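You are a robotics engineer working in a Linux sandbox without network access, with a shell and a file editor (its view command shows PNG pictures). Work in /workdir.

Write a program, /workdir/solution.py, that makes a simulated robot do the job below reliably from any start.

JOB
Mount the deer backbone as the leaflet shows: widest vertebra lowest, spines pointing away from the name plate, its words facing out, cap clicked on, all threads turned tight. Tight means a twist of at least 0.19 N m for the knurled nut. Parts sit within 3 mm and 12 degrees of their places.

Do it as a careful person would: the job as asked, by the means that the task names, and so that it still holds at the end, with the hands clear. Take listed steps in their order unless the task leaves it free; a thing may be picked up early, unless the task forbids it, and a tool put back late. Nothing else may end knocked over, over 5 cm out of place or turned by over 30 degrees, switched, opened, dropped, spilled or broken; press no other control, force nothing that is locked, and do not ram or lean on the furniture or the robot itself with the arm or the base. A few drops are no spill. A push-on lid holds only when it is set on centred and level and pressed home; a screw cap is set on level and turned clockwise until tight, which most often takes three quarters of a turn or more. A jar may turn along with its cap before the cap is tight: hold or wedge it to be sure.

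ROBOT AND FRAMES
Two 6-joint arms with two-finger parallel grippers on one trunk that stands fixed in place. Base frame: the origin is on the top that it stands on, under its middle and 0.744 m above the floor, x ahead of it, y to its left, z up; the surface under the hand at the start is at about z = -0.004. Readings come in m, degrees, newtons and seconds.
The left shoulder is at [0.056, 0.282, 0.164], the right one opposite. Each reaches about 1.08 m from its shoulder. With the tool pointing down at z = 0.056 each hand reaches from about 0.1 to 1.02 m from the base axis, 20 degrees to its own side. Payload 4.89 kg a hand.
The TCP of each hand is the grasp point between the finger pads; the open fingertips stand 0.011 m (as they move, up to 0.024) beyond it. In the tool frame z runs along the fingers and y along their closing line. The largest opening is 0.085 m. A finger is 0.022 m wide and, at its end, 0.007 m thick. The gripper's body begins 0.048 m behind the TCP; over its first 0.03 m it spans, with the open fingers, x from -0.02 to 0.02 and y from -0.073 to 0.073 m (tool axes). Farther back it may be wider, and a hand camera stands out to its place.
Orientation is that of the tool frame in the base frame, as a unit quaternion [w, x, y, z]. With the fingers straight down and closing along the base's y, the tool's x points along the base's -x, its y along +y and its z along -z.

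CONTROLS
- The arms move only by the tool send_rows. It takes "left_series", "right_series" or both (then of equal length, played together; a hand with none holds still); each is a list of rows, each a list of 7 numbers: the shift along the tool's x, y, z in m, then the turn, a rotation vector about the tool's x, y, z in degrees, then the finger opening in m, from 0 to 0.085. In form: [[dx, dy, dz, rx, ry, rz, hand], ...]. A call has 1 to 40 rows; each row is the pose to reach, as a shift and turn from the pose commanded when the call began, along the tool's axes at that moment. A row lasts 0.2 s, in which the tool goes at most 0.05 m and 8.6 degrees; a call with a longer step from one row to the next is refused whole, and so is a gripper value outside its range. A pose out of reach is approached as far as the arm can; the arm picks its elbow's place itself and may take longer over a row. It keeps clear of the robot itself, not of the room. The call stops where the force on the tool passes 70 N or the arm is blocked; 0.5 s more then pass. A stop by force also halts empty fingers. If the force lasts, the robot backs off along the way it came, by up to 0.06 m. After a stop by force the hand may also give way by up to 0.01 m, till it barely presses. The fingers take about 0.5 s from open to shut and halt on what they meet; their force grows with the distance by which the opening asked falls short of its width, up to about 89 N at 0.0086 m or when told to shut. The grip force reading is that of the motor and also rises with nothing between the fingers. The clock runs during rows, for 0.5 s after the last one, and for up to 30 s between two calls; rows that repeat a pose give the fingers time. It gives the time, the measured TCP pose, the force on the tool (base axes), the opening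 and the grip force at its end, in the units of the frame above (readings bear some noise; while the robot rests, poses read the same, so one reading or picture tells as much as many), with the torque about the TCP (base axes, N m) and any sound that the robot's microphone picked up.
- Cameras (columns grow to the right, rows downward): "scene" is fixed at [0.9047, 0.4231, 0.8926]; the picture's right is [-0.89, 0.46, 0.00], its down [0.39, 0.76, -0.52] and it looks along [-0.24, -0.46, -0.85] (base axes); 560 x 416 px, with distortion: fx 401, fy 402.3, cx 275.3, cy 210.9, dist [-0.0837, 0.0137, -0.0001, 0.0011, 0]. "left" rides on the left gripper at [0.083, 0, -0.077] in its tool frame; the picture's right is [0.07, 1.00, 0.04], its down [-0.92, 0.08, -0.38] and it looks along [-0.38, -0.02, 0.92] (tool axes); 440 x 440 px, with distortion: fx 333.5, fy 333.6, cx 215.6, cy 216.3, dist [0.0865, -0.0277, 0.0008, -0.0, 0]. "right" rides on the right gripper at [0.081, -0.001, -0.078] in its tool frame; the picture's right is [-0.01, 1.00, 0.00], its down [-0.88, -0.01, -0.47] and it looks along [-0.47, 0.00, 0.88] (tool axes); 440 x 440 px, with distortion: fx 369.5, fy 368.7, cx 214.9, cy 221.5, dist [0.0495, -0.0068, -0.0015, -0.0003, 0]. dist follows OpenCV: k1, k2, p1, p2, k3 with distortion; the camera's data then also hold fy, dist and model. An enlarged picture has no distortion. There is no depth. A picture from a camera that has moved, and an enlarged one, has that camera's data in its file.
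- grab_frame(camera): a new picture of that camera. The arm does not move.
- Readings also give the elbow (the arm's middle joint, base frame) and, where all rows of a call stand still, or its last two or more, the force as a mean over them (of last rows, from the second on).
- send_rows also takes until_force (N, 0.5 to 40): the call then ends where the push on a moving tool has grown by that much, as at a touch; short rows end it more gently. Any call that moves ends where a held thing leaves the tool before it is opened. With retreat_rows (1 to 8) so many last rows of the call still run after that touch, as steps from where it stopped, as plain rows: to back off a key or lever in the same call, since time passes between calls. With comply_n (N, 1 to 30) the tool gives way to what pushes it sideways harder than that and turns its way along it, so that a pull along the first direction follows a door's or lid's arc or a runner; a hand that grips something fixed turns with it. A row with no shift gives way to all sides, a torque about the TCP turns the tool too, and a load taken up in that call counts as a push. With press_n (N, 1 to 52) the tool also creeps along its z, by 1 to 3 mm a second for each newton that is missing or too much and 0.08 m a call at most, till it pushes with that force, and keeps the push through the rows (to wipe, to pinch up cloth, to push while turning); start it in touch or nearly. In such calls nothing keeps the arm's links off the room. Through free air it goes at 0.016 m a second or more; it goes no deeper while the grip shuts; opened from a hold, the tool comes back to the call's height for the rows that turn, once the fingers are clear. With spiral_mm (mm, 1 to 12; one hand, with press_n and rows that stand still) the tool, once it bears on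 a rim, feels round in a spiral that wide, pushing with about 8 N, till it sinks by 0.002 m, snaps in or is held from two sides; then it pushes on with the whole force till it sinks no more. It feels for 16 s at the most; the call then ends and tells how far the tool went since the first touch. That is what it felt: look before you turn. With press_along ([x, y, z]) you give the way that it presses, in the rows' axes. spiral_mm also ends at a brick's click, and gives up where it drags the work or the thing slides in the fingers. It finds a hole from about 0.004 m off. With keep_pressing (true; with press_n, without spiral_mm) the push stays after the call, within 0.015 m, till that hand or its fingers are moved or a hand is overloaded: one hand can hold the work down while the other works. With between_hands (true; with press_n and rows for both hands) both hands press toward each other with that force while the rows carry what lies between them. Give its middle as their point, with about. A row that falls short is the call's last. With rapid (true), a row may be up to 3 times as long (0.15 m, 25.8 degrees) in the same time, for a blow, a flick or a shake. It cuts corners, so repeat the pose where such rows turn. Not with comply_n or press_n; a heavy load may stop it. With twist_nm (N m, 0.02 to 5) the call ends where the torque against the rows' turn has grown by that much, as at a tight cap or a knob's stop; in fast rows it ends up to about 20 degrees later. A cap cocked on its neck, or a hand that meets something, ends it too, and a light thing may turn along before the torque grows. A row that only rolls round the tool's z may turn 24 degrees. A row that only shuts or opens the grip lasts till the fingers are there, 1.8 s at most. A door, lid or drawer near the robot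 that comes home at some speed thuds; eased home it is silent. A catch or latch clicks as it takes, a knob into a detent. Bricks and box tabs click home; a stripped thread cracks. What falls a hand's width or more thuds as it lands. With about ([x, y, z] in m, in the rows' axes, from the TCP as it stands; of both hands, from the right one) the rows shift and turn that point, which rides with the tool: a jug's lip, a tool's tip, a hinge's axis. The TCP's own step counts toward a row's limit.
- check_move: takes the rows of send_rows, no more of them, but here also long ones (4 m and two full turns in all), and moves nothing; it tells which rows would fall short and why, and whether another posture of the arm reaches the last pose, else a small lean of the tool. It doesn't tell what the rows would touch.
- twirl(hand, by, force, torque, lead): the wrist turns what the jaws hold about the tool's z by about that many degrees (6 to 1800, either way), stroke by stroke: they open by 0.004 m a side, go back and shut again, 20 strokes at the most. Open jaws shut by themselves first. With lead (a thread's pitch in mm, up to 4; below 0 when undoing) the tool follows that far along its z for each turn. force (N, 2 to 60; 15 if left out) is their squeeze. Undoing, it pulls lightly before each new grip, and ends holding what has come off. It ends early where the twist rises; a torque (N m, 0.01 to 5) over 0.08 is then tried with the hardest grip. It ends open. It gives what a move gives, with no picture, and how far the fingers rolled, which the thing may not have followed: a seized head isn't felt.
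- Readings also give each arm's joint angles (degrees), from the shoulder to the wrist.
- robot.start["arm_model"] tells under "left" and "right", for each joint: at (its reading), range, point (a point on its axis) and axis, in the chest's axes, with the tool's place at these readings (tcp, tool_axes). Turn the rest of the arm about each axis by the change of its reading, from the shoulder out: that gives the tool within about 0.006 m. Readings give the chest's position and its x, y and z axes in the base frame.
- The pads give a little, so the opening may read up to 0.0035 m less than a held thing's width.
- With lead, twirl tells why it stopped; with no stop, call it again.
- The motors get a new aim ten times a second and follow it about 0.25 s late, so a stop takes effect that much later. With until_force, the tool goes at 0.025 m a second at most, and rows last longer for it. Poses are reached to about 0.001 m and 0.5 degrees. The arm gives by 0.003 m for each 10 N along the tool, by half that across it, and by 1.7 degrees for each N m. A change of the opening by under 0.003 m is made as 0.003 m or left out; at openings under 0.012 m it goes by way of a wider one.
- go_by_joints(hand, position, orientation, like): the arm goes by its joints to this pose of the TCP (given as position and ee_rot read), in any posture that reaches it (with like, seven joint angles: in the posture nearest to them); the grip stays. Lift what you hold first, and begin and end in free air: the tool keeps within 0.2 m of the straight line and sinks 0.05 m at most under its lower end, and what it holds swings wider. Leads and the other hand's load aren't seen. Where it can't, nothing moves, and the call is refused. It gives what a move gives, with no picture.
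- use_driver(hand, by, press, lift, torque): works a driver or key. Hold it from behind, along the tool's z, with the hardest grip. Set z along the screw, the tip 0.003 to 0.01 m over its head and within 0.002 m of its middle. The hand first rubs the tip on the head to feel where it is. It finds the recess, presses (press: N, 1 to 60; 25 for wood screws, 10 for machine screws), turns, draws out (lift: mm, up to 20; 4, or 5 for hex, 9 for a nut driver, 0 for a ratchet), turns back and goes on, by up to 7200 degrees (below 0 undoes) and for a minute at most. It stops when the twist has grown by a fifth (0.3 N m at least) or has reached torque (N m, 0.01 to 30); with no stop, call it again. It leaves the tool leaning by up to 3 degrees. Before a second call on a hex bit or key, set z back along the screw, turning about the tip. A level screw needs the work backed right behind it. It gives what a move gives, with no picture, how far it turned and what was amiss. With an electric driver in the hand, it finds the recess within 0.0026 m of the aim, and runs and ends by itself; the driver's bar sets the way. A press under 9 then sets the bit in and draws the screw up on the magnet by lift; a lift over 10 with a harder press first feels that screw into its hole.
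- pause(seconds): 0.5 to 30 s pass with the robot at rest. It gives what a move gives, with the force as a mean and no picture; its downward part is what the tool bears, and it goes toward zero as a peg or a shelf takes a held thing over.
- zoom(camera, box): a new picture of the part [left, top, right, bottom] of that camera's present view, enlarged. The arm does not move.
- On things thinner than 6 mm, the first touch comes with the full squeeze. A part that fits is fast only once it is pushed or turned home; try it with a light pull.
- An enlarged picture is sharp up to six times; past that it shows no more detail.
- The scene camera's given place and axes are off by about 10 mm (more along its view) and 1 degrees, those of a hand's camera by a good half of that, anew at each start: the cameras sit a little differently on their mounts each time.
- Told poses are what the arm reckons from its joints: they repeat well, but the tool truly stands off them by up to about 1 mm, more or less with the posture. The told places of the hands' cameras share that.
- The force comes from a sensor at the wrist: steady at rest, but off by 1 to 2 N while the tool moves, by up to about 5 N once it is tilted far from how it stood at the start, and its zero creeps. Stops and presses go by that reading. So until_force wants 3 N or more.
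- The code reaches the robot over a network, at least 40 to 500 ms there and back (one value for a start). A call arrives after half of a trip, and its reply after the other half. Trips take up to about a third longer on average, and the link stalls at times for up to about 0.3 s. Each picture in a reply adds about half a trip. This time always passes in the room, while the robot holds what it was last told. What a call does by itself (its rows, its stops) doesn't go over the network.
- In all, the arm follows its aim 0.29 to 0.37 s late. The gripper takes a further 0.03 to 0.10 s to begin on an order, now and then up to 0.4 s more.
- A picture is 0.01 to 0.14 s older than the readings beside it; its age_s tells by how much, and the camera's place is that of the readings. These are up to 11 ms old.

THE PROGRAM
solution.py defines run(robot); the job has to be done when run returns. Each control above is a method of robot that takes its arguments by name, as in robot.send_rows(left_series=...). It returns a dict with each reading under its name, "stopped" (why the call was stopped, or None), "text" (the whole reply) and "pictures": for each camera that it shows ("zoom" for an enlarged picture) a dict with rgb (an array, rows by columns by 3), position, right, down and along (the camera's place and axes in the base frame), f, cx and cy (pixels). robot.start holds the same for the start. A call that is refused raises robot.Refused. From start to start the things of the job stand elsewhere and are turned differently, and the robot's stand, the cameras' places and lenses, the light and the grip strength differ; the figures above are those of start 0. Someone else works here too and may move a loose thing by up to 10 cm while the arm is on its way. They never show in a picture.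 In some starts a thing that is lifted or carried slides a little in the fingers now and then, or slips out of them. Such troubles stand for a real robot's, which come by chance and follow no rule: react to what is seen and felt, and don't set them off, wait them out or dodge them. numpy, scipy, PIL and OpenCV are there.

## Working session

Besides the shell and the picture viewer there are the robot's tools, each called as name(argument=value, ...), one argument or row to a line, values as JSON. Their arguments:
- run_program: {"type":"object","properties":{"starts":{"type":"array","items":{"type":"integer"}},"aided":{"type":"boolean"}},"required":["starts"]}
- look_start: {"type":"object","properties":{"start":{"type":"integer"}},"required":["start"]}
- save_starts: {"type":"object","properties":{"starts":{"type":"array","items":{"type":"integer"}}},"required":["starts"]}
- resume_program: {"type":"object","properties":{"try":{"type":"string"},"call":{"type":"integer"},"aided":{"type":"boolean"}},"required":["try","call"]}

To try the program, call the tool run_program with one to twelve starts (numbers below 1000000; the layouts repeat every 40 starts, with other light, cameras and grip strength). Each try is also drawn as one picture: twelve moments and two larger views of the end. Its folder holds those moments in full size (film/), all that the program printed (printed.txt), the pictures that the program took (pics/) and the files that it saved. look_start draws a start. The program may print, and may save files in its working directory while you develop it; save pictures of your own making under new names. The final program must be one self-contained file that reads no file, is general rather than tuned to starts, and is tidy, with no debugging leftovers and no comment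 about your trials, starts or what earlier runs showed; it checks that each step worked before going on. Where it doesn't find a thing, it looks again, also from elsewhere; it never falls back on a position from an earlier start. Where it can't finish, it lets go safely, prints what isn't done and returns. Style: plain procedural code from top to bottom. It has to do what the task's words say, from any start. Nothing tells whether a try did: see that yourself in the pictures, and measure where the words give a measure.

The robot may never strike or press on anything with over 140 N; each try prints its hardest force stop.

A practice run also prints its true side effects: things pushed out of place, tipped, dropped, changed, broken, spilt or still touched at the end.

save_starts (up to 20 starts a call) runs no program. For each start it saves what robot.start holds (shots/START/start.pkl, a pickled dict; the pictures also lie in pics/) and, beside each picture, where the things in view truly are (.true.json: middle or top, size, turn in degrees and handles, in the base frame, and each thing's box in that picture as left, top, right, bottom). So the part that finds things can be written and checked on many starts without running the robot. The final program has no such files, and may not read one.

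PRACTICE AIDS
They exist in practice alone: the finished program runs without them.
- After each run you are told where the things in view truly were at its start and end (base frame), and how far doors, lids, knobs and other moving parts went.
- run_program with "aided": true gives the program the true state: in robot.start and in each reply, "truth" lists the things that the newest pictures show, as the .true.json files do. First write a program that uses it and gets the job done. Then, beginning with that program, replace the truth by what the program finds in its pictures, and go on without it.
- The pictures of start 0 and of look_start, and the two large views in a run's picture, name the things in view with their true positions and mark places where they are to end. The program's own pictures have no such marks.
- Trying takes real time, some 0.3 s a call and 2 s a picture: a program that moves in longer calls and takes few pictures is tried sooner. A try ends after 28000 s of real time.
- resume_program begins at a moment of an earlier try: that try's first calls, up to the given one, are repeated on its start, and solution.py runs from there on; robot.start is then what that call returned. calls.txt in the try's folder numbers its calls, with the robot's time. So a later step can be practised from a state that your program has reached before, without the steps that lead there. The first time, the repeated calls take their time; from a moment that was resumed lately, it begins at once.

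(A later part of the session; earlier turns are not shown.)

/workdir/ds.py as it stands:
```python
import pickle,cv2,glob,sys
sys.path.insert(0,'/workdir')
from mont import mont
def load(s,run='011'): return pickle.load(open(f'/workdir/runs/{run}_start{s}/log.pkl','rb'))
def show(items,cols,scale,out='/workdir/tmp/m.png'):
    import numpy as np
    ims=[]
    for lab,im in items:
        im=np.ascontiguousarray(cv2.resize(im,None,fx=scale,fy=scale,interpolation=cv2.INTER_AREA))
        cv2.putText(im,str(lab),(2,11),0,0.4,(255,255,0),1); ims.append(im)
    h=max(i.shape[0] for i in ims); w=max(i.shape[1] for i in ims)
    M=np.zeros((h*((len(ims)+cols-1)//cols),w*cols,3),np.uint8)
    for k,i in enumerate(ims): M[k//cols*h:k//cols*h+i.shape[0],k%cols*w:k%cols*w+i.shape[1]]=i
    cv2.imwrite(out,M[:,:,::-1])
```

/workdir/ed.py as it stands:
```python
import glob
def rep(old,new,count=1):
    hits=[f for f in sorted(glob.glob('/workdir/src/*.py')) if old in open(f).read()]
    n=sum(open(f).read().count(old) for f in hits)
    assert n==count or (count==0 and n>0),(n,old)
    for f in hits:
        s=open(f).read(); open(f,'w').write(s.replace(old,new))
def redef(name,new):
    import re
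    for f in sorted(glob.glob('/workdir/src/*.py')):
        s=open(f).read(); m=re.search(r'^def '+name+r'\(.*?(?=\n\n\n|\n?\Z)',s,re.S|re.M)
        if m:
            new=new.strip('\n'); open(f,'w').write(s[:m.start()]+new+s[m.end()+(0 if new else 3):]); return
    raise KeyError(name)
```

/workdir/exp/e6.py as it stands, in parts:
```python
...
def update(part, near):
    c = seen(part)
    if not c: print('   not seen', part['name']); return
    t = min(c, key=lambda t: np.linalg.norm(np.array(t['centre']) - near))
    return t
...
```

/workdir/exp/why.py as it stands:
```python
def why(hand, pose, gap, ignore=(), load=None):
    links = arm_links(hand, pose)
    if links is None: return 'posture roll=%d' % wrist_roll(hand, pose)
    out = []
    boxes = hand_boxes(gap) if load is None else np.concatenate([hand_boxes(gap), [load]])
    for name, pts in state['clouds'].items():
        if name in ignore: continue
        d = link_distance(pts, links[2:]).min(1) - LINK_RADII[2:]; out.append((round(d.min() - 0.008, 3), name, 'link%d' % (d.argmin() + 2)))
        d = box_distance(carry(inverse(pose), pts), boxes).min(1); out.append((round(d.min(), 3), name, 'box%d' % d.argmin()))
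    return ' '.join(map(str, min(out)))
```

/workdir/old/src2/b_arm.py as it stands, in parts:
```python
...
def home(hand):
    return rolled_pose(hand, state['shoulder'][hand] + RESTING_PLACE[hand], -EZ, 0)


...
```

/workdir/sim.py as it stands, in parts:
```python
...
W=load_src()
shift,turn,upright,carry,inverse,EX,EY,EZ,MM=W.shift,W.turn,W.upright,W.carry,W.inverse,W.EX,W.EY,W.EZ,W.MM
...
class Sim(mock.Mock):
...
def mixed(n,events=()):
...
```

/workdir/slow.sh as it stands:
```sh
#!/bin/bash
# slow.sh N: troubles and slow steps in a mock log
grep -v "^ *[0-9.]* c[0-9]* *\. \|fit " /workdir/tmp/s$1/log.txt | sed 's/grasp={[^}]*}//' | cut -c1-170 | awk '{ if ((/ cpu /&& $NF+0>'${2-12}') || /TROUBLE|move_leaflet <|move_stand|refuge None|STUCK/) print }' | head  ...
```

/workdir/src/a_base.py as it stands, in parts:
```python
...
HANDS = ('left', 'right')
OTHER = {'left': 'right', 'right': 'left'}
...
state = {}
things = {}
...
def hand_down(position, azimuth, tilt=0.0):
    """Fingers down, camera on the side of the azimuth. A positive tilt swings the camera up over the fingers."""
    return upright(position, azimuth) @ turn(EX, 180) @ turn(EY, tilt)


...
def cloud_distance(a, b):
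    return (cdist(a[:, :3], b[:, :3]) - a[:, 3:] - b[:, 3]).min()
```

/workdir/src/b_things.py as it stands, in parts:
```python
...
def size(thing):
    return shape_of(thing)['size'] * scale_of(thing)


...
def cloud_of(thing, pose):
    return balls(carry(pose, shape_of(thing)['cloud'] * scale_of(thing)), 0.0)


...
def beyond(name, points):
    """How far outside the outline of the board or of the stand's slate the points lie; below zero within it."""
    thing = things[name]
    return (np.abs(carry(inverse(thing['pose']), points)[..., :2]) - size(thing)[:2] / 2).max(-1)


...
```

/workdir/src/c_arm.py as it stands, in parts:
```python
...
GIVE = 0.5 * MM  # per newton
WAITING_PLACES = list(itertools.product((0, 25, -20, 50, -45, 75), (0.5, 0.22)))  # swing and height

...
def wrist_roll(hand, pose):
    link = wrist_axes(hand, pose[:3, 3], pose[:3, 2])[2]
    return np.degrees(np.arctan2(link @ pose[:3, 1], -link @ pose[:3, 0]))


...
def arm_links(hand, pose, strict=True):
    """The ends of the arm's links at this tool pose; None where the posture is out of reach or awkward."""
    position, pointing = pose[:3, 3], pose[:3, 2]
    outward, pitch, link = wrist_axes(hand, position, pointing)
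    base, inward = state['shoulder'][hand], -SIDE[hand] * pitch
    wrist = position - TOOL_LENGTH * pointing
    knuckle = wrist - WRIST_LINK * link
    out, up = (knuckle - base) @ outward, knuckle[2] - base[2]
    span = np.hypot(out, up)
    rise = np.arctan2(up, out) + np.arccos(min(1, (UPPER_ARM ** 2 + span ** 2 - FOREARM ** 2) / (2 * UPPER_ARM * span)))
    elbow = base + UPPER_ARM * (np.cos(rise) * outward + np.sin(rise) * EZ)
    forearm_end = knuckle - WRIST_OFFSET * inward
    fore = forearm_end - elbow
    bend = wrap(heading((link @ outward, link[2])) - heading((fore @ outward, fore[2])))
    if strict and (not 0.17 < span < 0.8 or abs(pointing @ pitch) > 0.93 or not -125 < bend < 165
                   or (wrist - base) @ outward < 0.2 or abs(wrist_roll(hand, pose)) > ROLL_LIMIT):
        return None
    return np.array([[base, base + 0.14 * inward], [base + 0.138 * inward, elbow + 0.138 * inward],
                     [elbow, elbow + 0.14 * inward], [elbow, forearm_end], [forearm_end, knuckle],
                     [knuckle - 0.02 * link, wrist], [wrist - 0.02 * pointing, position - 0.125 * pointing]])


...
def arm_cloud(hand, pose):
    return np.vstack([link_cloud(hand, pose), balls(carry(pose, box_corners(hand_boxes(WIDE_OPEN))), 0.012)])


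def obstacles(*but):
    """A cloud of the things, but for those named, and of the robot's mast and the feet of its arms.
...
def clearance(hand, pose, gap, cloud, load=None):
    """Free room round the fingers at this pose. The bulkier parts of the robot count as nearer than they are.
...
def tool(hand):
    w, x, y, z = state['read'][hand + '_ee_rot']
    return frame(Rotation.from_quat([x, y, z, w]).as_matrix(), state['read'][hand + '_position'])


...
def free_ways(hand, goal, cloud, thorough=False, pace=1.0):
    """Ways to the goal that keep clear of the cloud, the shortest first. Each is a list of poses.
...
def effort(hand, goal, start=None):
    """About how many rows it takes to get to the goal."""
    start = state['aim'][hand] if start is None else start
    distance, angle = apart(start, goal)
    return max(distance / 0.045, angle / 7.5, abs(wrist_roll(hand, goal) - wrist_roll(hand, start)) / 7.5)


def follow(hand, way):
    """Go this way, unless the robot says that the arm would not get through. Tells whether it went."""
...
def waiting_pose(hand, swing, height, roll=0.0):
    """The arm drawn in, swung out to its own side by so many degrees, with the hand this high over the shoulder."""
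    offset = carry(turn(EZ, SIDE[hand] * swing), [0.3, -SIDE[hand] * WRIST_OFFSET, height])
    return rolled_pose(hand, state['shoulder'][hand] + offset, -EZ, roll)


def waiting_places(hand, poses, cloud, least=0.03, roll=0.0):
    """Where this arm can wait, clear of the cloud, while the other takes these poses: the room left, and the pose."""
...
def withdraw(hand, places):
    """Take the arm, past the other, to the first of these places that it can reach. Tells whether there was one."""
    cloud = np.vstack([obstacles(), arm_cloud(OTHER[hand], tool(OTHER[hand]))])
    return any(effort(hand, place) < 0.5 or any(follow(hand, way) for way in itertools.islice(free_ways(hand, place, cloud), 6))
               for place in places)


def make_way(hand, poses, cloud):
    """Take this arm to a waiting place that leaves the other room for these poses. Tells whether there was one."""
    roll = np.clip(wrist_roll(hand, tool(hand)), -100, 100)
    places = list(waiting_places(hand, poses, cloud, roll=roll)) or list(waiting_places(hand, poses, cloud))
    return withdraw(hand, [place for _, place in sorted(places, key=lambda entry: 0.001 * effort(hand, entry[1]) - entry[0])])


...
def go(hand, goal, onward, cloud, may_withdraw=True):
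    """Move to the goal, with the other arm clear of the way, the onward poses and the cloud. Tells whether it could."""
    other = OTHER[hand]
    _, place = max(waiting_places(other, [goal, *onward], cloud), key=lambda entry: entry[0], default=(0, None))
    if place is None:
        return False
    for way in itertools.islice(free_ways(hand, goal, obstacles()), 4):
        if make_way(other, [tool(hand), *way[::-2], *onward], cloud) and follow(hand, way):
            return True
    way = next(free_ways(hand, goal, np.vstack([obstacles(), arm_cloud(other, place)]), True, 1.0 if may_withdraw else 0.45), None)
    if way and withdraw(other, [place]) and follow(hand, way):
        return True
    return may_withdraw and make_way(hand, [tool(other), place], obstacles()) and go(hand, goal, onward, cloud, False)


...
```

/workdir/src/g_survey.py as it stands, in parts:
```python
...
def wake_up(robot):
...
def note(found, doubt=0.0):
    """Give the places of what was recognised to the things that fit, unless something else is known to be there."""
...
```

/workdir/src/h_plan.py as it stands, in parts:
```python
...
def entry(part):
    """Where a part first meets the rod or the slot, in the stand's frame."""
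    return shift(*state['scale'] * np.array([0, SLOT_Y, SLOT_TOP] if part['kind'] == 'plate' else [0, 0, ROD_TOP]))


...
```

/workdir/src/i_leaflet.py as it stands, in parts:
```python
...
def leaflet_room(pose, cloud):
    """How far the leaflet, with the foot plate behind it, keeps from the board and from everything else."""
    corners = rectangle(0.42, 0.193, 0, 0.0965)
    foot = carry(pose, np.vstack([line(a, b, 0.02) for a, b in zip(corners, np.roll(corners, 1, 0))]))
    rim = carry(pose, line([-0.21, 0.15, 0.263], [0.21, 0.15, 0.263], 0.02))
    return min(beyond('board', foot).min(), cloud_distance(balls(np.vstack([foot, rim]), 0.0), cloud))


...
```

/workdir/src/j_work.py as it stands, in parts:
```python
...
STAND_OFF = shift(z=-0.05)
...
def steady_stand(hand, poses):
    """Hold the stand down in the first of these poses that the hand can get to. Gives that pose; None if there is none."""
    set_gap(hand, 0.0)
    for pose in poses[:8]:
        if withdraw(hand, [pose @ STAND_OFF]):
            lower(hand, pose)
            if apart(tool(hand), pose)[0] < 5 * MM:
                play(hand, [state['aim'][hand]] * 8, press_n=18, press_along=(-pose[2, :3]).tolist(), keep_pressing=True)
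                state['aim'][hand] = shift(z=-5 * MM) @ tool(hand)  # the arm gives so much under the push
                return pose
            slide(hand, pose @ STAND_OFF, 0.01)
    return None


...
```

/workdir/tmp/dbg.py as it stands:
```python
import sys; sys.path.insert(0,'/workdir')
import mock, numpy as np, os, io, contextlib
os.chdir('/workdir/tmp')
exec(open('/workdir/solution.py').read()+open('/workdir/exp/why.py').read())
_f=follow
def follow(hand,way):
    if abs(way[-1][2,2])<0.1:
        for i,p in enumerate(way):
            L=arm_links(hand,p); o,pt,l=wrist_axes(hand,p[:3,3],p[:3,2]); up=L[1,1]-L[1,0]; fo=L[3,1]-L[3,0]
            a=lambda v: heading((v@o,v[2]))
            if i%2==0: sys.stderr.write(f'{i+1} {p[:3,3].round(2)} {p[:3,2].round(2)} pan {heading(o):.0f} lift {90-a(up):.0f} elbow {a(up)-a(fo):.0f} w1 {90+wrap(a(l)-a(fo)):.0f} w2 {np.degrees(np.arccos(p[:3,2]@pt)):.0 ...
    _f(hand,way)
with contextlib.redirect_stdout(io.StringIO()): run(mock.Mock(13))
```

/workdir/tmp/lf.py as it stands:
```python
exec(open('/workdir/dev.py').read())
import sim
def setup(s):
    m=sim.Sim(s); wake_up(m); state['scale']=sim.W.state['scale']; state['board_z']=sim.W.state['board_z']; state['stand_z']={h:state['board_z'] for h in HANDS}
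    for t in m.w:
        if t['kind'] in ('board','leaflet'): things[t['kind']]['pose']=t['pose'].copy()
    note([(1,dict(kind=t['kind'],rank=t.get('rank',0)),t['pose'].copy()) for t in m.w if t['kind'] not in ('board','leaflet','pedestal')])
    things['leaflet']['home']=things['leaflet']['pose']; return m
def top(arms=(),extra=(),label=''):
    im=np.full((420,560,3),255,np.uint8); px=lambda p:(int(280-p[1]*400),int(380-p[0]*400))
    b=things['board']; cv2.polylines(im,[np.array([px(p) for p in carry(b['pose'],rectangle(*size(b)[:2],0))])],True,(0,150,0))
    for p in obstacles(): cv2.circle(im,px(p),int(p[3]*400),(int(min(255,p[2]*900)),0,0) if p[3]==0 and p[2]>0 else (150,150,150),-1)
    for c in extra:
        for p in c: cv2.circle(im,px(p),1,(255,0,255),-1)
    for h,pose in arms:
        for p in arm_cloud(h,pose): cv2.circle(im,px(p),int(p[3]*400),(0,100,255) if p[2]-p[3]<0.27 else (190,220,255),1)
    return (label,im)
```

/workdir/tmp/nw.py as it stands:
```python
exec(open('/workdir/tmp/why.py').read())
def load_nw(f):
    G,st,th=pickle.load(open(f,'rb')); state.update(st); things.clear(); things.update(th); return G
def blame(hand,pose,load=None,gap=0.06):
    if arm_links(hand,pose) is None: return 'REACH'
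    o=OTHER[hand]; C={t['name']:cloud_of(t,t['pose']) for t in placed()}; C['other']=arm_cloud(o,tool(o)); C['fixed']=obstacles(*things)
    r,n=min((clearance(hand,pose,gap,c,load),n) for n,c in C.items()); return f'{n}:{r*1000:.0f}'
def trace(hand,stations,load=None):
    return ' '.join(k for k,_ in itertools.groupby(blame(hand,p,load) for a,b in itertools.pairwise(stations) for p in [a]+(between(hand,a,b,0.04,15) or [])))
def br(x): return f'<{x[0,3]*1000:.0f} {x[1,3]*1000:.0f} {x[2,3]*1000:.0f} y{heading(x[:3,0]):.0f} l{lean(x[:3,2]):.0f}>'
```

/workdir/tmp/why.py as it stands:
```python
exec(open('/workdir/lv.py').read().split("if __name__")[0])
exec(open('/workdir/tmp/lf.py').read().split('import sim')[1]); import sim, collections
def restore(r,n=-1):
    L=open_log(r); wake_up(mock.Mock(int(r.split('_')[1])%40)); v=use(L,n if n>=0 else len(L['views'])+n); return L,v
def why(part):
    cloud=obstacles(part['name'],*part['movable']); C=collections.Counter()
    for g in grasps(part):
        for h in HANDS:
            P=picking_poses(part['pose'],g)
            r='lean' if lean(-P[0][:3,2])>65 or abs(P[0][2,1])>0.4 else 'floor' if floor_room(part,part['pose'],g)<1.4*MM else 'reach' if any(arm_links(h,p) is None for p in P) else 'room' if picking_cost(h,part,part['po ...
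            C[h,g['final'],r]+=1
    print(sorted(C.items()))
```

View /workdir/tmp/m.png

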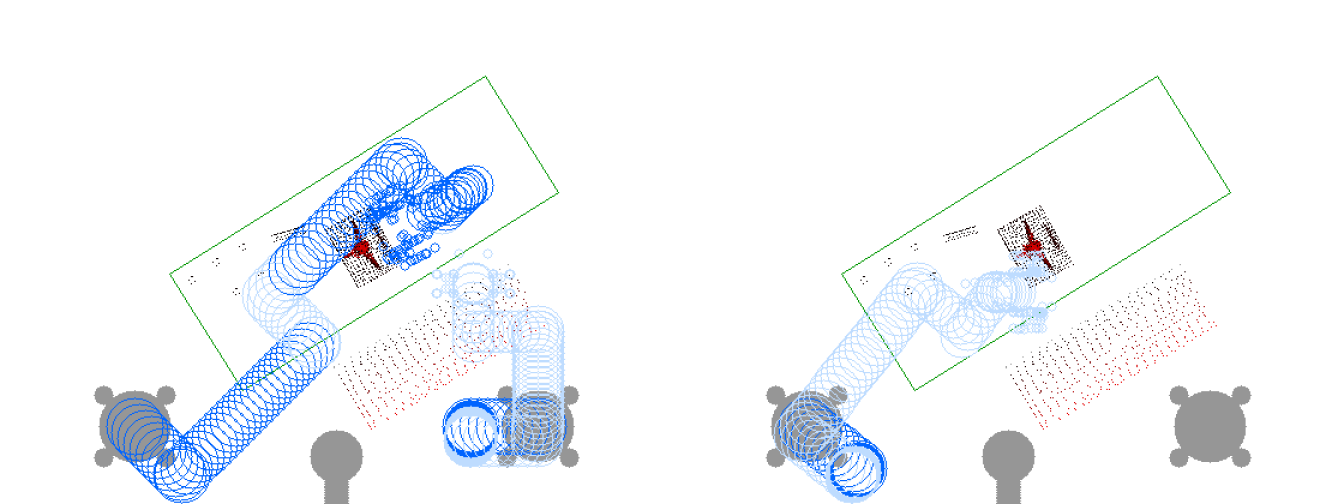

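```bash
cd /workdir && cat > tmp/e1.py <<'E'
from ed import *
redef('withdraw','''def withdraw(hand, places, paces=PACES):
    """Take the arm, past the other, to the first of these places that it can reach. Tells whether there was one."""
    cloud = np.vstack([obstacles(), arm_cloud(OTHER[hand], tool(OTHER[hand]))])
    for pace in paces:
        for place in places if pace == 1 else places[:3]:
            ways = itertools.islice(free_ways(hand, place, cloud, pace < 1, pace), 6)
            if effort(hand, place) < 0.5 or any(follow(hand, way) for way in ways):
                return True
    return False
''')
redef('make_way','''def make_way(hand, poses, cloud, paces=PACES):
    """Take this arm to a waiting place that leaves the other room for these poses. Tells whether there was one."""
    roll = np.clip(wrist_roll(hand, tool(hand)), -100, 100)
    places = list(waiting_places(hand, poses, cloud, roll=roll)) or list(waiting_places(hand, poses, cloud))
    places.sort(key=lambda entry: 0.001 * effort(hand, entry[1]) - entry[0])
    return withdraw(hand, [place for _, place in places], paces)
''')
rep("if make_way(other, [tool(hand), *way[::-2], *onward], cloud) and","if make_way(other, [tool(hand), *way[::-2], *onward], cloud, PACES[:1]) and")
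rep("True, 1.0 if may_withdraw else 0.45), None)","True, PACES[not may_withdraw]), None)")
rep("if withdraw(hand, [pose @ STAND_OFF]):","if withdraw(hand, [pose @ STAND_OFF], PACES[:1]):")
rep("WAITING_PLACES = list","PACES = (1.0, 0.45, 0.25)\nWAITING_PLACES = list")
E
PYTHONPATH=. python tmp/e1.py; sleep 500; cat tmp/out30{02..13}.txt 2>/dev/null | grep -v "^t \|SIM released\|SIM leaflet" | cut -c1-150
```

```text
  MIX 25 5 2 stand [193. 149.] -33
The backbone is mounted.
START 3002 sim time 1057 calls 387 ref 12 cpu 120.0 on 14 leaflet [0.   0.04]
  MIX 36 2 3 stand [444. -75.] -56
Trouble: there is no free way to the leaflet
Trouble: there is no free way to the leaflet
Trouble: there is no free way to the leaflet
Trouble: there is no free way to the leaflet
Trouble: there is no free way to the leaflet
Trouble: there is no free way to the leaflet
Trouble: there is no free way to the leaflet
Trouble: there is no free way to the leaflet
Trouble: there is no free way to the leaflet
Trouble: there is no free way to the leaflet
Trouble: there is no free way to the leaflet
Trouble: there is no free way to the leaflet
Trouble: there is no free way to the leaflet
Trouble: there is no free way to the leaflet
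Not done: the vertebra 1 is not mounted; the cork disc 1 is not mounted; the vertebra 2 is not mounted; the cork disc 2 is not mounted; the vertebra 3
START 3003 sim time 84 calls 21 ref 0 cpu 433.6 on 0 leaflet [0. 0.]
  MIX 38 33 10 stand [ 338. -115.] -38
The backbone is mounted.
START 3004 sim time 782 calls 319 ref 0 cpu 100.3 on 14 leaflet [0. 0.]
  MIX 38 3 35 stand [ 343. -156.] -6
The backbone is mounted.
START 3005 sim time 986 calls 384 ref 6 cpu 79.9 on 14 leaflet [0.   0.01]
  MIX 12 1 7 stand [220.  24.] 164
Trouble: there is no free way for the arm
The backbone is mounted.
START 3006 sim time 928 calls 377 ref 30 cpu 112.4 on 14 leaflet [0. 0.]
  MIX 38 16 5 stand [419. -87.] 127
Trouble: the hand cannot get over the vertebra 3
Trouble: the hand cannot get over the vertebra 3
Trouble: the hand cannot get over the vertebra 3
Trouble: the hand cannot get over the vertebra 3
Trouble: the hand cannot get over the vertebra 3
Trouble: the hand cannot get over the vertebra 3
Trouble: the hand cannot get over the vertebra 3
Trouble: the hand cannot get over the vertebra 3
Trouble: the hand cannot get over the vertebra 3
Trouble: the hand cannot get over the vertebra 3
Trouble: the hand cannot get over the vertebra 3
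Trouble: the hand cannot get over the vertebra 3
Trouble: the hand cannot get over the vertebra 3
Not done: the vertebra 3 is not mounted; the cork disc 3 is not mounted; the vertebra 4 is not mounted; the cork disc 4 is not mounted; the vertebra 5
START 3007 sim time 254 calls 90 ref 0 cpu 127.6 on 4 leaflet [0. 0.]
  MIX 38 32 1 stand [326. -63.] 143
The backbone is mounted.
START 3008 sim time 899 calls 367 ref 0 cpu 65.8 on 14 leaflet [0. 0.]
  MIX 12 32 20 stand [350. -33.] 58
The backbone is mounted.
START 3009 sim time 820 calls 329 ref 0 cpu 81.8 on 14 leaflet [0.02 5.96]
  MIX 12 4 21 stand [425. -69.] 165
Trouble: there is no free way to the leaflet
Trouble: there is no free way to the leaflet
Trouble: there is no free way to the leaflet
Trouble: there is no free way to the leaflet
Trouble: there is no free way to the leaflet
Trouble: there is no free way to the leaflet
Trouble: there is no free way to the leaflet
Trouble: there is no free way to the leaflet
Trouble: there is no free way to the leaflet
Trouble: there is no free way to the leaflet
Trouble: there is no free way to the leaflet
Trouble: there is no free way to the leaflet
Trouble: there is no free way to the leaflet
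Trouble: there is no free way to the leaflet
Not done: the vertebra 3 is not mounted; the cork disc 3 is not mounted; the vertebra 4 is not mounted; the cork disc 4 is not mounted; the vertebra 5
START 3010 sim time 223 calls 79 ref 0 cpu 240.6 on 4 leaflet [0. 0.]
  MIX 25 33 29 stand [253.  77.] 83
  SIM stand turned to -179 [0.25 0.08 0.01]
The backbone is mounted.
START 3011 sim time 949 calls 377 ref 0 cpu 69.0 on 14 leaflet [0. 0.]
  MIX 12 6 0 stand [393. -74.] 100
The backbone is mounted.
START 3012 sim time 841 calls 334 ref 24 cpu 55.1 on 14 leaflet [0. 0.]
  MIX 14 2 25 stand [617. -41.] -144
The backbone is mounted.
START 3013 sim time 988 calls 373 ref 0 cpu 70.7 on 14 leaflet [0.   0.03]
```

```bash
cd /workdir && for s in 3003 3007 3010; do ./slow.sh $s 12 5; ls tmp/s$s; done; cat > tmp/t5.py <<'E'
exec(open('/workdir/tmp/nw.py').read())
exec('def top'+open('/workdir/tmp/lf.py').read().split('def top')[1])
ims=[]
for f in sys.argv[1:]:
    hand,goal,onward,cloud,*_=load_nw(f); o=OTHER[hand]; ld=state['load'][hand]
    print(f,hand,br(tool(hand)),'roll %.0f'%wrist_roll(hand,tool(hand)),blame(hand,tool(hand),ld),'->',br(goal),'roll %.0f'%wrist_roll(hand,goal),blame(hand,goal,ld),'other',br(tool(o)),blame(o,tool(o)))
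    print(' places',[(round(r,3),br(p)) for r,p in waiting_places(o,[goal,*onward],cloud)])
    print(' right at swings',[(s,blame('right',waiting_pose('right',s,0.5))) for s in range(-50,80,10)])
    ims.append(top([(hand,goal),(o,tool(o))],label=f))
show(ims,min(3,len(ims)),0.9)
E
python tmp/t5.py $(for s in 3003 3007 3010; do ls tmp/s$s/noway* | head -1; done)
```

```text
   64.0 c67      = leaflet_refuge <363.4 -196.1 -8.0 y135.6 l0.0> cpu 16.6
   64.0 c67    move_leaflet <363.4 -196.1 -8.0 y135.6 l0.0>
   69.1 c69      TROUBLE there is no free way to the leaflet
   69.1 c69    TROUBLE there is no free way to the leaflet
   69.1 c69      = leaflet_refuge <363.4 -196.1 -8.0 y135.6 l0.0> cpu 15.9
log.pkl
log.txt
noway69.pkl
   67.8 c68      = leaflet_refuge None cpu 7.6
  102.9 c88    = try_mounting None cpu 13.0
  242.3 c190     = leaflet_refuge None cpu 4.7
  242.3 c190     TROUBLE the hand cannot get over the vertebra 3
  242.3 c190   TROUBLE the hand cannot get over the vertebra 3
log.pkl
log.txt
noway190.pkl
  209.1 c174   move_leaflet <313.4 -176.2 -7.0 y137.9 l0.0>
  211.9 c176     TROUBLE there is no free way to the leaflet
  211.9 c176   TROUBLE there is no free way to the leaflet
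  211.9 c176   move_leaflet <313.4 -176.2 -7.0 y137.9 l0.0>
  211.9 c176     STUCK left <88.8 -248.2 293.4 y133.2 l144.5>
log.pkl
log.txt
noway176.pkl
tmp/s3003/noway69.pkl left <296 191 384 y-100 l180> roll -100 cap:78 -> <108 -203 292 y117 l144> roll -28 other:-25 other <388 -425 664 y-106 l180> cap:83
 places [(np.float64(0.069), '<267 -675 664 y105 l180>')]
 right at swings [(-50, 'cap:61'), (-40, 'cap:61'), (-30, 'cap:61'), (-20, 'cap:61'), (-10, 'cap:61'), (0, 'cap:61'), (10, 'cap:61'), (20, 'cap:61'), (30, 'cap:61'), (40, 'leaflet:-3'), (50, 'leaflet:-6'), (60, 'leaflet:-7'), (70, 'leaflet:-4')]
tmp/s3007/noway190.pkl left <419 -87 289 y134 l180> roll 4 stand:36 -> <439 -107 283 y134 l180> roll 3 stand:36 other <360 -286 664 y-80 l180> cap:84
 places [(0.09, '<360 -286 664 y180 l180>'), (np.float64(0.033), '<360 -286 384 y180 l180>'), (0.09, '<296 -191 664 y-160 l180>'), (np.float64(0.032), '<296 -191 384 y-160 l180>'), (0.09, '<177 -113 664 y-135 l180>'), (np.float64(0.067), '<177 -113 384 y-135 l180>')]
 right at swings [(-50, 'cap:61'), (-40, 'cap:61'), (-30, 'cap:61'), (-20, 'cap:61'), (-10, 'cap:61'), (0, 'cap:61'), (10, 'leaflet:-4'), (20, 'leaflet:-21'), (30, 'leaflet:-36'), (40, 'leaflet:-48'), (50, 'leaflet:-56'), (60, 'leaflet:-53'), (70, 'leaflet:-58')]
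tmp/s3010/noway176.pkl left <296 191 384 y158 l180> roll 2 cap:91 -> <89 -248 293 y133 l144> roll -49 other:-80 other <360 -286 664 y-93 l180> cap:64
 places [(np.float64(0.041), '<267 -675 664 y105 l180>')]
 right at swings [(-50, 'cap:61'), (-40, 'cap:61'), (-30, 'cap:61'), (-20, 'cap:61'), (-10, 'cap:61'), (0, 'cap:61'), (10, 'leaflet:-7'), (20, 'leaflet:-17'), (30, 'leaflet:-23'), (40, 'leaflet:-25'), (50, 'leaflet:-22'), (60, 'leaflet:-14'), (70, 'leaflet:-5')]
```

View /workdir/tmp/m.png

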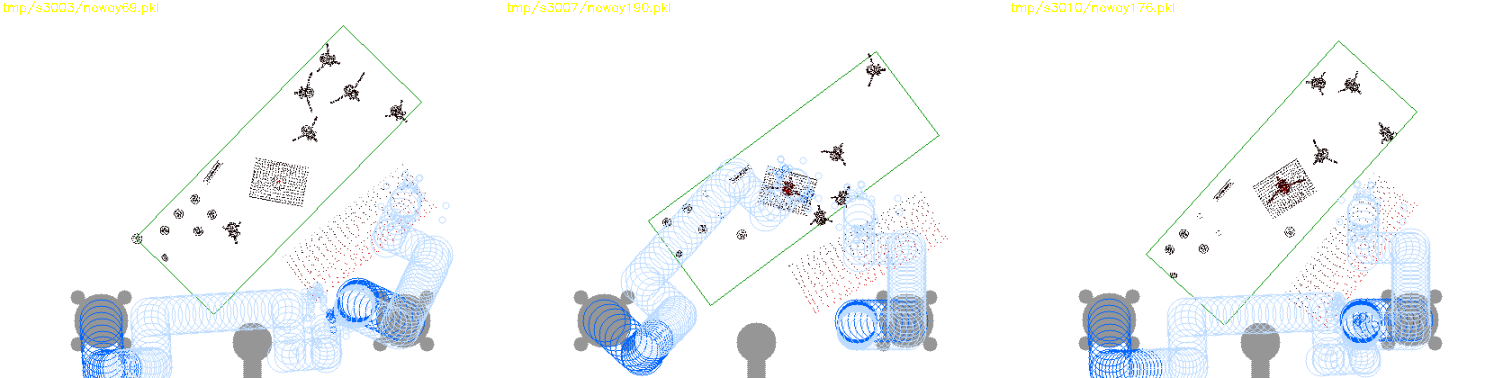

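```bash
cd /workdir && cat tmp/out20{01..12}.txt 2>/dev/null | grep -v "^t \|SIM released\|SIM leaflet\|is mounted\.$" | uniq -c| cut -c1-130; cat > tmp/dd.py <<'E'
exec(open('/workdir/dev.py').read())
import sim,io,contextlib
def D(m):
    L=m.by['leaflet']['pose']; B=m.by['board']['pose']; s=carry(inverse(L),[0.06,-0.42,0]); k=carry(inverse(L),[0,0,0]); sim.W.things['board']=m.by['board']
    return f"shoulder {s[0]*1000:.0f},{(s[1]-0.15)*1000:.0f} mast {k[0]*1000:.0f},{k[1]*1000:.0f} gap {sim.W.leaflet_room(L,np.array([[9,9,9,0.]]))*1000:.0f} sh-board {sim.W.beyond('board',np.array([0.06,-0.42,0]))*1000:.0f}"
for s in (1,6,8,12,14,16,25,27,32,33,36,38): print(s,D(sim.Sim(s)))
for s in range(3000,3014):
    with contextlib.redirect_stdout(io.StringIO()): m=sim.mixed(s)
    print(s,D(m))
import cv2
show([(str(s),cv2.imread(f'/workdir/shots/{s}/pics/000_scene.png')[...,::-1].copy()) for s in (1,6,8,12,14,16,25,27,32,33,36,38)],4,0.66)
E
OMP_NUM_THREADS=1 python tmp/dd.py
```

```text
1 shoulder -94,149 mast 288,113 gap 65 sh-board 365
6 shoulder -61,143 mast 282,45 gap 33 sh-board 338
8 shoulder -54,157 mast 349,175 gap 59 sh-board 395
12 shoulder 34,164 mast 377,64 gap 37 sh-board 364
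14 shoulder -90,137 mast 271,63 gap 89 sh-board 378
16 shoulder -57,172 mast 296,87 gap 42 sh-board 377
25 shoulder -74,161 mast 302,114 gap 45 sh-board 361
27 shoulder -54,138 mast 299,52 gap 46 sh-board 357
32 shoulder -72,197 mast 300,143 gap 24 sh-board 382
33 shoulder 126,171 mast 423,18 gap 21 sh-board 366
36 shoulder -1,172 mast 379,132 gap 35 sh-board 378
38 shoulder -79,172 mast 280,96 gap 33 sh-board 364
3000 shoulder 66,172 mast 381,38 gap 49 sh-board 376
3001 shoulder 132,189 mast 473,87 gap 36 sh-board 378
3002 shoulder -74,180 mast 276,90 gap 27 sh-board 372
3003 shoulder 54,193 mast 423,133 gap 27 sh-board 388
3004 shoulder -39,151 mast 337,105 gap 41 sh-board 358
3005 shoulder -77,141 mast 303,102 gap 43 sh-board 354
3006 shoulder 38,162 mast 385,67 gap 33 sh-board 364
3007 shoulder -2,142 mast 394,138 gap 43 sh-board 359
3008 shoulder -104,160 mast 280,130 gap 50 sh-board 368
3009 shoulder -10,191 mast 325,80 gap 13 sh-board 375
3010 shoulder 57,177 mast 355,25 gap 24 sh-board 375
3011 shoulder -96,157 mast 285,120 gap 61 sh-board 390
3012 shoulder -45,166 mast 300,68 gap 38 sh-board 370
3013 shoulder -34,213 mast 341,164 gap 24 sh-board 415
```

View /workdir/tmp/m.png

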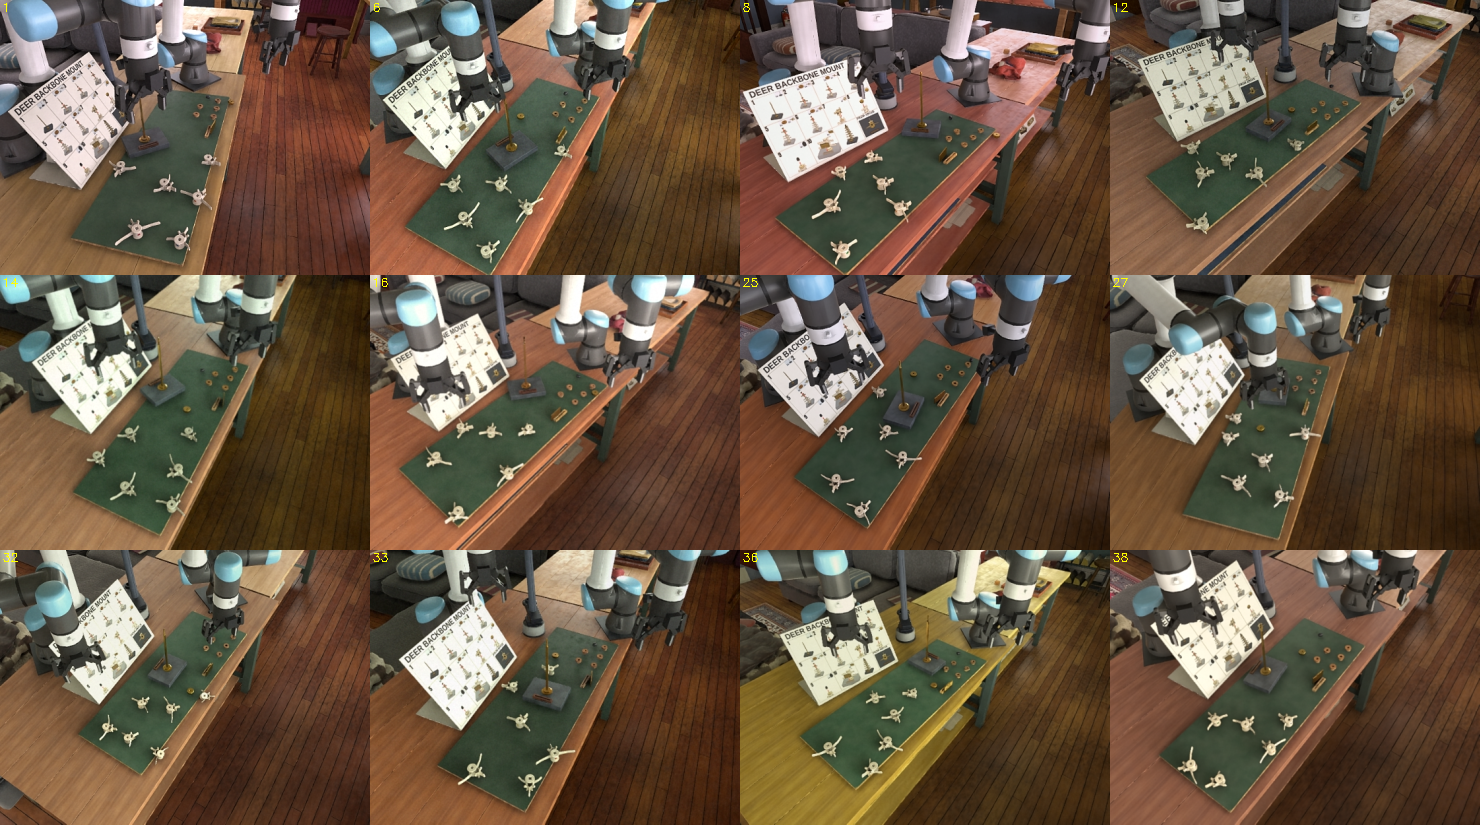

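```bash
cd /workdir && ps aux | grep "python sim.py" | grep -v grep | grep -v timeout | cut -c60-140; for s in 2001 2002; do tail -3 tmp/s$s/log.txt | cut -c1-160;  done; cat > tmp/map.py <<'E'
exec(open('/workdir/tmp/lf.py').read())
import io,contextlib,sys
def setup(s):
    with contextlib.redirect_stdout(io.StringIO()): m=(sim.Sim if s<100 else sim.mixed)(s)
    wake_up(m); state['scale']=sim.W.state['scale']; state['board_z']=sim.W.state['board_z']; state['stand_z']={h:state['board_z'] for h in HANDS}
    for t in m.w:
        if t['kind'] in ('board','leaflet'): things[t['kind']]['pose']=t['pose'].copy()
    note([(1,dict(kind=t['kind'],rank=t.get('rank',0)),t['pose'].copy()) for t in m.w if t['kind'] not in ('board','leaflet','pedestal')])
    things['leaflet'].update(home=things['leaflet']['pose'],trail=[things['leaflet']['pose']]); return m
if __name__=='__main__':
  WP=list(itertools.product((0,25,-20,-45,-70,-95),(0.55,0.22)))
  for s in map(int,sys.argv[1:]):
    setup(s); B=things['board']['pose']; L=things['leaflet']; home=L['pose']; x0=(inverse(B)@home)[0,3]; rest=obstacles('leaflet'); print('layout',s)
    for x in [None]+list(np.arange(x0,-0.42,-0.05)):
        pose=home if x is None else B@shift(x,size(things['board'])[1]/2+0.008,home[2,3]-B[2,3])
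        scene=np.vstack([rest,cloud_of(L,pose)]); out=[]
        free=[sw for sw in range(0,100,10) if clearance('right',waiting_pose('right',sw,0.5),0.085,scene)<-0.002]
        for hand in HANDS:
            txt=''
            for gx in (0.19,0.12,0.06,0,-0.06,-0.12,-0.19):
                for tilt in (-60,-40,-20,0,20,40,60):
                    c='.'
                    for az in (0,180):
                        g=pose@shift(gx,0.15,0.263)@turn(EX,-30)@hand_down((0,0,0),az,tilt if az==0 else -tilt)@shift(z=0.004)
                        P=[g,g@shift(z=-0.05)]
                        if all(clearance(hand,p,0.04,scene)>0.004 for p in P):
                            c='w' if c=='.' else c
                            come=np.vstack([arm_cloud(hand,p) for p in P])
                            if hand=='right': c='#'; break
                            ok=[k for k,(sw,h) in enumerate(WP) if cloud_distance(arm_cloud('right',waiting_pose('right',sw,h)),come)>0.04 and clearance('right',waiting_pose('right',sw,h),0.085,scene)>-0.004]
                            if ok: c='0123456789ab'[ok[0]]; break
                    txt+=c
                txt+=' '
            out.append(txt)
        print('home ' if x is None else f'{x:5.2f}',f'{leaflet_room(pose,rest)*1000:3.0f}',out[0],'|',out[1],free[:1]+free[-1:])
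E
OMP_NUM_THREADS=1 python tmp/map.py 38 3003 3007 3010
```

```text
  925.6 c648   . r 12  <359.4 -285.9 664.0 y-180.0 l179.9> g71.6/71.6 G 60 F [0, 0, 0] Q 0    
  928.9 c650   . l 13  <359.9 285.9 664.1 y180.0 l180.0> g85.0/85.0 G 60 F [0, 0, 0] Q 0    
  928.9 c650   = stand_back None cpu 0.4
  578.3 c445     measure_leaflet
  581.7 c447       . l 13  <177.1 113.4 384.2 y175.0 l180.0> g85.0/85.0 G 60 F [0, 0, 0] Q 0    
  581.7 c447       STUCK left <426.2 -113.7 456.6 y65.6 l172.0>
layout 38
home   14 ....ww. ...ww.. ..ww... ..ww... .ww.... ....... .......  | ...#... ..#.... ....... ....... ....... ....... .......  [20, 80]
 0.06   6 ....5w. ...5w.. ...ww.. ..ww... ..ww... ..w.... .......  | ...#... ....... ..#.... ....... ....... ....... ......#  []
 0.01   8 ...5ww. ...ww.. ..ww... ..ww... ..w.... ....... .......  | ...#... ..#.... ....... ....... ....... ....... .....##  []
-0.04   8 ...5w.. ..5w... ..ww... ..w.... ..w.... ....... .......  | ..#.... ....... ....... ....... ....... .....#. .....##  []
-0.09   8 ..5w... ..ww... ..w.... ..w.... ....... ....... .......  | ..#.... ....... ....... ....... ....... .....#. ....###  []
-0.14   8 ..ww... ..w.... ..w.... ....... ....... ....... .......  | ....... ....... ....... ....... .....#. .....#. ....###  []
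-0.19   8 .www... ..w.... ....... ....... ....... ....... .......  | ....... ....... ....... .....#. .....#. ....##. ....###  []
-0.24   8 5ww.... ....... ....... ....... ....... ....... .......  | ....... .....#. .....#. .....#. ....##. ....##. ...####  []
-0.29   8 www.... ....... ....... ....... ....... ....... .......  | ....... .....#. ....##. ...###. ...###. ..####. .######  []
-0.34   8 bb..... ....... ....... ....... ....... ....... .......  | .....#. ....##. ...###. ...###. ..####. .#####. .######  []
-0.39   8 b...... ....... ....... ....... ....... ....... .......  | ....##. ....##. ...###. ..####. ..####. .#####. .#####.  []
layout 3003
home   27 ..ww... ..ww... ..w.... ....... ....... ....... .......  | ....... ....... ....... ....... ....... ....... .......  [40, 70]
-0.04   8 ..ww... .5ww... .ww.... ..w.... ....... ....... .......  | .#..... ....... ....... .....#. ....##. ....##. ...####  []
-0.09   8 ..ww... .ww.... ..w.... ....... ....... ....... .......  | ....... ....... .....#. ....##. ....##. ...###. ..#####  []
-0.14   8 .ww.... ..w.... ....... ....... ....... ....... .......  | ....... .....#. ....##. ....##. ...###. ..####. ..#####  []
-0.19   8 .ww.... ....... ....... ....... ....... ....... .......  | .....#. ....##. ....##. ...###. ...###. ..####. .######  []
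-0.24   8 .w..... ....... ....... ....... ....... ....... .......  | .....#. ....##. ...###. ...###. ..####. .#####. .######  []
-0.29   8 bb..... ....... ....... ....... ....... ....... .......  | ....##. ...###. ...###. ..####. .#####. .#####. .#####.  []
-0.34   8 bb..... ....... ....... ....... ....... ....... .......  | ....##. ...###. ..####. .#####. .#####. .#####. .#####.  []
-0.39   8 bb..... ....... ....... ....... ....... ....... .......  | ...###. ..####. ..####. .#####. .#####. .#####. .####..  []
layout 3007
home   -9 ...ww.. ..ww... ..w.... ..w.... ....... ....... .......  | ..#.... ....... ....... ....... ....... ....... .......  [10, 90]
-0.05   8 ...w... ..ww... ..w.... ..w.... ....... ....... .......  | ..#.... ....... ....... ....... ....... ....... .......  []
-0.10   8 ..ww... ..w.... ..w.... ....... ....... ....... .......  | ....... ....... ....... ....... ....... ....... .......  []
-0.15   8 .www... ..w.... ....... ....... ....... ....... .......  | ....... ....... ....... ....... ....... ....... .....#.  []
-0.20   8 5ww.... ....... ....... ....... ....... ....... .......  | ....... ....... ....... ....... ....... .....#. ....##.  []
-0.25   8 5ww.... ....... ....... ....... ....... ....... .......  | ....... .....#. ....##. ...###. ...###. ..####. .#####.  []
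-0.30   8 bw..... ....... ....... ....... ....... ....... .......  | .....#. ....##. ....##. ...###. ..####. ..####. .#####.  []
-0.35   8 ....... ....... ....... ....... ....... ....... .......  | ....##. ....##. ...###. ..####. ..####. .#####. .######  []
-0.40   8 ....... ....... ....... ....... ....... ....... .......  | ....##. ...###. ...###. ..####. .#####. .#####. .#####.  []
layout 3010
home   22 ..ww... .ww.... .ww.... .w..... .w..... ....... .......  | ....... ....... ....... ....... ....... ....... .......  [10, 70]
 0.02   8 ...ww.. ..ww... .www... .ww.... .ww.... .b..... .......  | ..#.... ....... ....... ....... .....#. ....##. ....###  []
-0.03   8 ..ww... ..ww... .ww.... .ww.... .b..... ....... .......  | ....... ....... ....... .....#. .....#. ....##. ...####  []
-0.08   8 ..ww... .ww.... .ww.... .w..... ....... ....... .......  | ....... ....... .....#. .....#. ....##. ....##. ...####  []
-0.13   8 .ww.... .ww.... .w..... ....... ....... ....... .......  | ....... .....#. .....#. ....##. ....##. ...###. ..#####  []
-0.18   8 .ww.... .w..... ....... ....... ....... ....... .......  | ....... .....#. ....##. ....##. ...###. ..####. .######  []
-0.23   8 .ww.... .b..... ....... ....... ....... ....... .......  | .....#. ....##. ....##. ...###. ..####. ..####. .######  []
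-0.28   8 .b..... ....... ....... ....... ....... ....... .......  | .....#. ....##. ...###. ...###. ..####. .#####. .######  []
-0.33   8 .b..... ....... ....... ....... ....... ....... .......  | ....##. ...###. ...###. ..####. .#####. .#####. .#####.  []
-0.38   8 b...... ....... ....... ....... ....... ....... .......  | ...###. ...###. ..####. .#####. .#####. .#####. .####..  []
```

```bash
cd /workdir && cat tmp/batch1.txt | head -3; sed -i 's/(wrist - base) @ outward < 0.2 or/(wrist - base) @ outward < 0.11 or/' src/c_arm.py && OMP_NUM_THREADS=1 python tmp/map.py 38 3003 3007 3010 | cut -c1-10,67-140 | awk '/layout/{n=0} n++<8'
```

```text
layout 38
home   14  | ...##.. ..##... ..#.... ....... ....... ....... .......  [20, 80]
 0.06   6  | ...##.. ...#... ..##... ..#.... ....... ....... ......#  []
 0.01   8  | ...#... ..##... ..#.... ....... ....... ....... .....##  []
-0.04   8  | ..##... ..#.... ..#.... ....... ....... .....#. .....##  []
-0.09   8  | ..#.... ..#.... ....... ....... ....... .....#. ....###  []
-0.14   8  | ..#.... ....... ....... ....... .....#. .....#. ....###  []
-0.19   8  | ....... ....... ....... .....#. .....#. ....##. ....###  []
layout 300
home   27  | ..#.... ....... ....... ....... ....... ....... .......  [40, 70]
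-0.04   8  | .##.... ....... .#...#. .....#. ....##. ...###. ...####  []
-0.09   8  | ....... .....#. .....#. ....##. ...###. ...###. ..#####  []
-0.14   8  | ....... .....#. ....##. ....##. ...###. ..####. .######  []
-0.19   8  | .....#. ....##. ....##. ...###. ..####. .#####. .######  []
-0.24   8  | .....#. ....##. ...###. ..####. .#####. .#####. .######  []
-0.29   8  | ....##. ...###. ...###. ..####. .#####. .#####. .#####.  []
layout 300
home   -9  | ..##... ..#.... ....... ....... ....... ....... .......  [10, 90]
-0.05   8  | ..#.... ..#.... ....... ....... ....... ....... .......  []
-0.10   8  | ..#.... ....... ....... ....... ....... ....... .......  []
-0.15   8  | ....... ....... ....... ....... ....... ....... .....#.  []
-0.20   8  | ....... ....... ....... ....... ....... .....#. ....##.  []
-0.25   8  | .....#. ....##. ....##. ...###. ..####. ..####. .#####.  []
-0.30   8  | ....##. ....##. ...###. ..####. ..####. .#####. .#####.  []
layout 301
home   22  | ..#.... ....... ....... ....... ....... ....... .......  [10, 70]
 0.02   8  | ..##... ..#.... ....... ....... .....#. ....##. ....###  []
-0.03   8  | ..#.... ....... ....... .....#. ....##. ....##. ...####  []
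-0.08   8  | ..#.... ....... .....#. .....#. ....##. ....##. ...####  []
-0.13   8  | ....... .....#. .....#. ....##. ....##. ...###. .######  []
-0.18   8  | .....#. .....#. ....##. ...###. ...###. ..####. .######  []
-0.23   8  | .....#. ....##. ...###. ...###. ..####. .#####. .######  []
```

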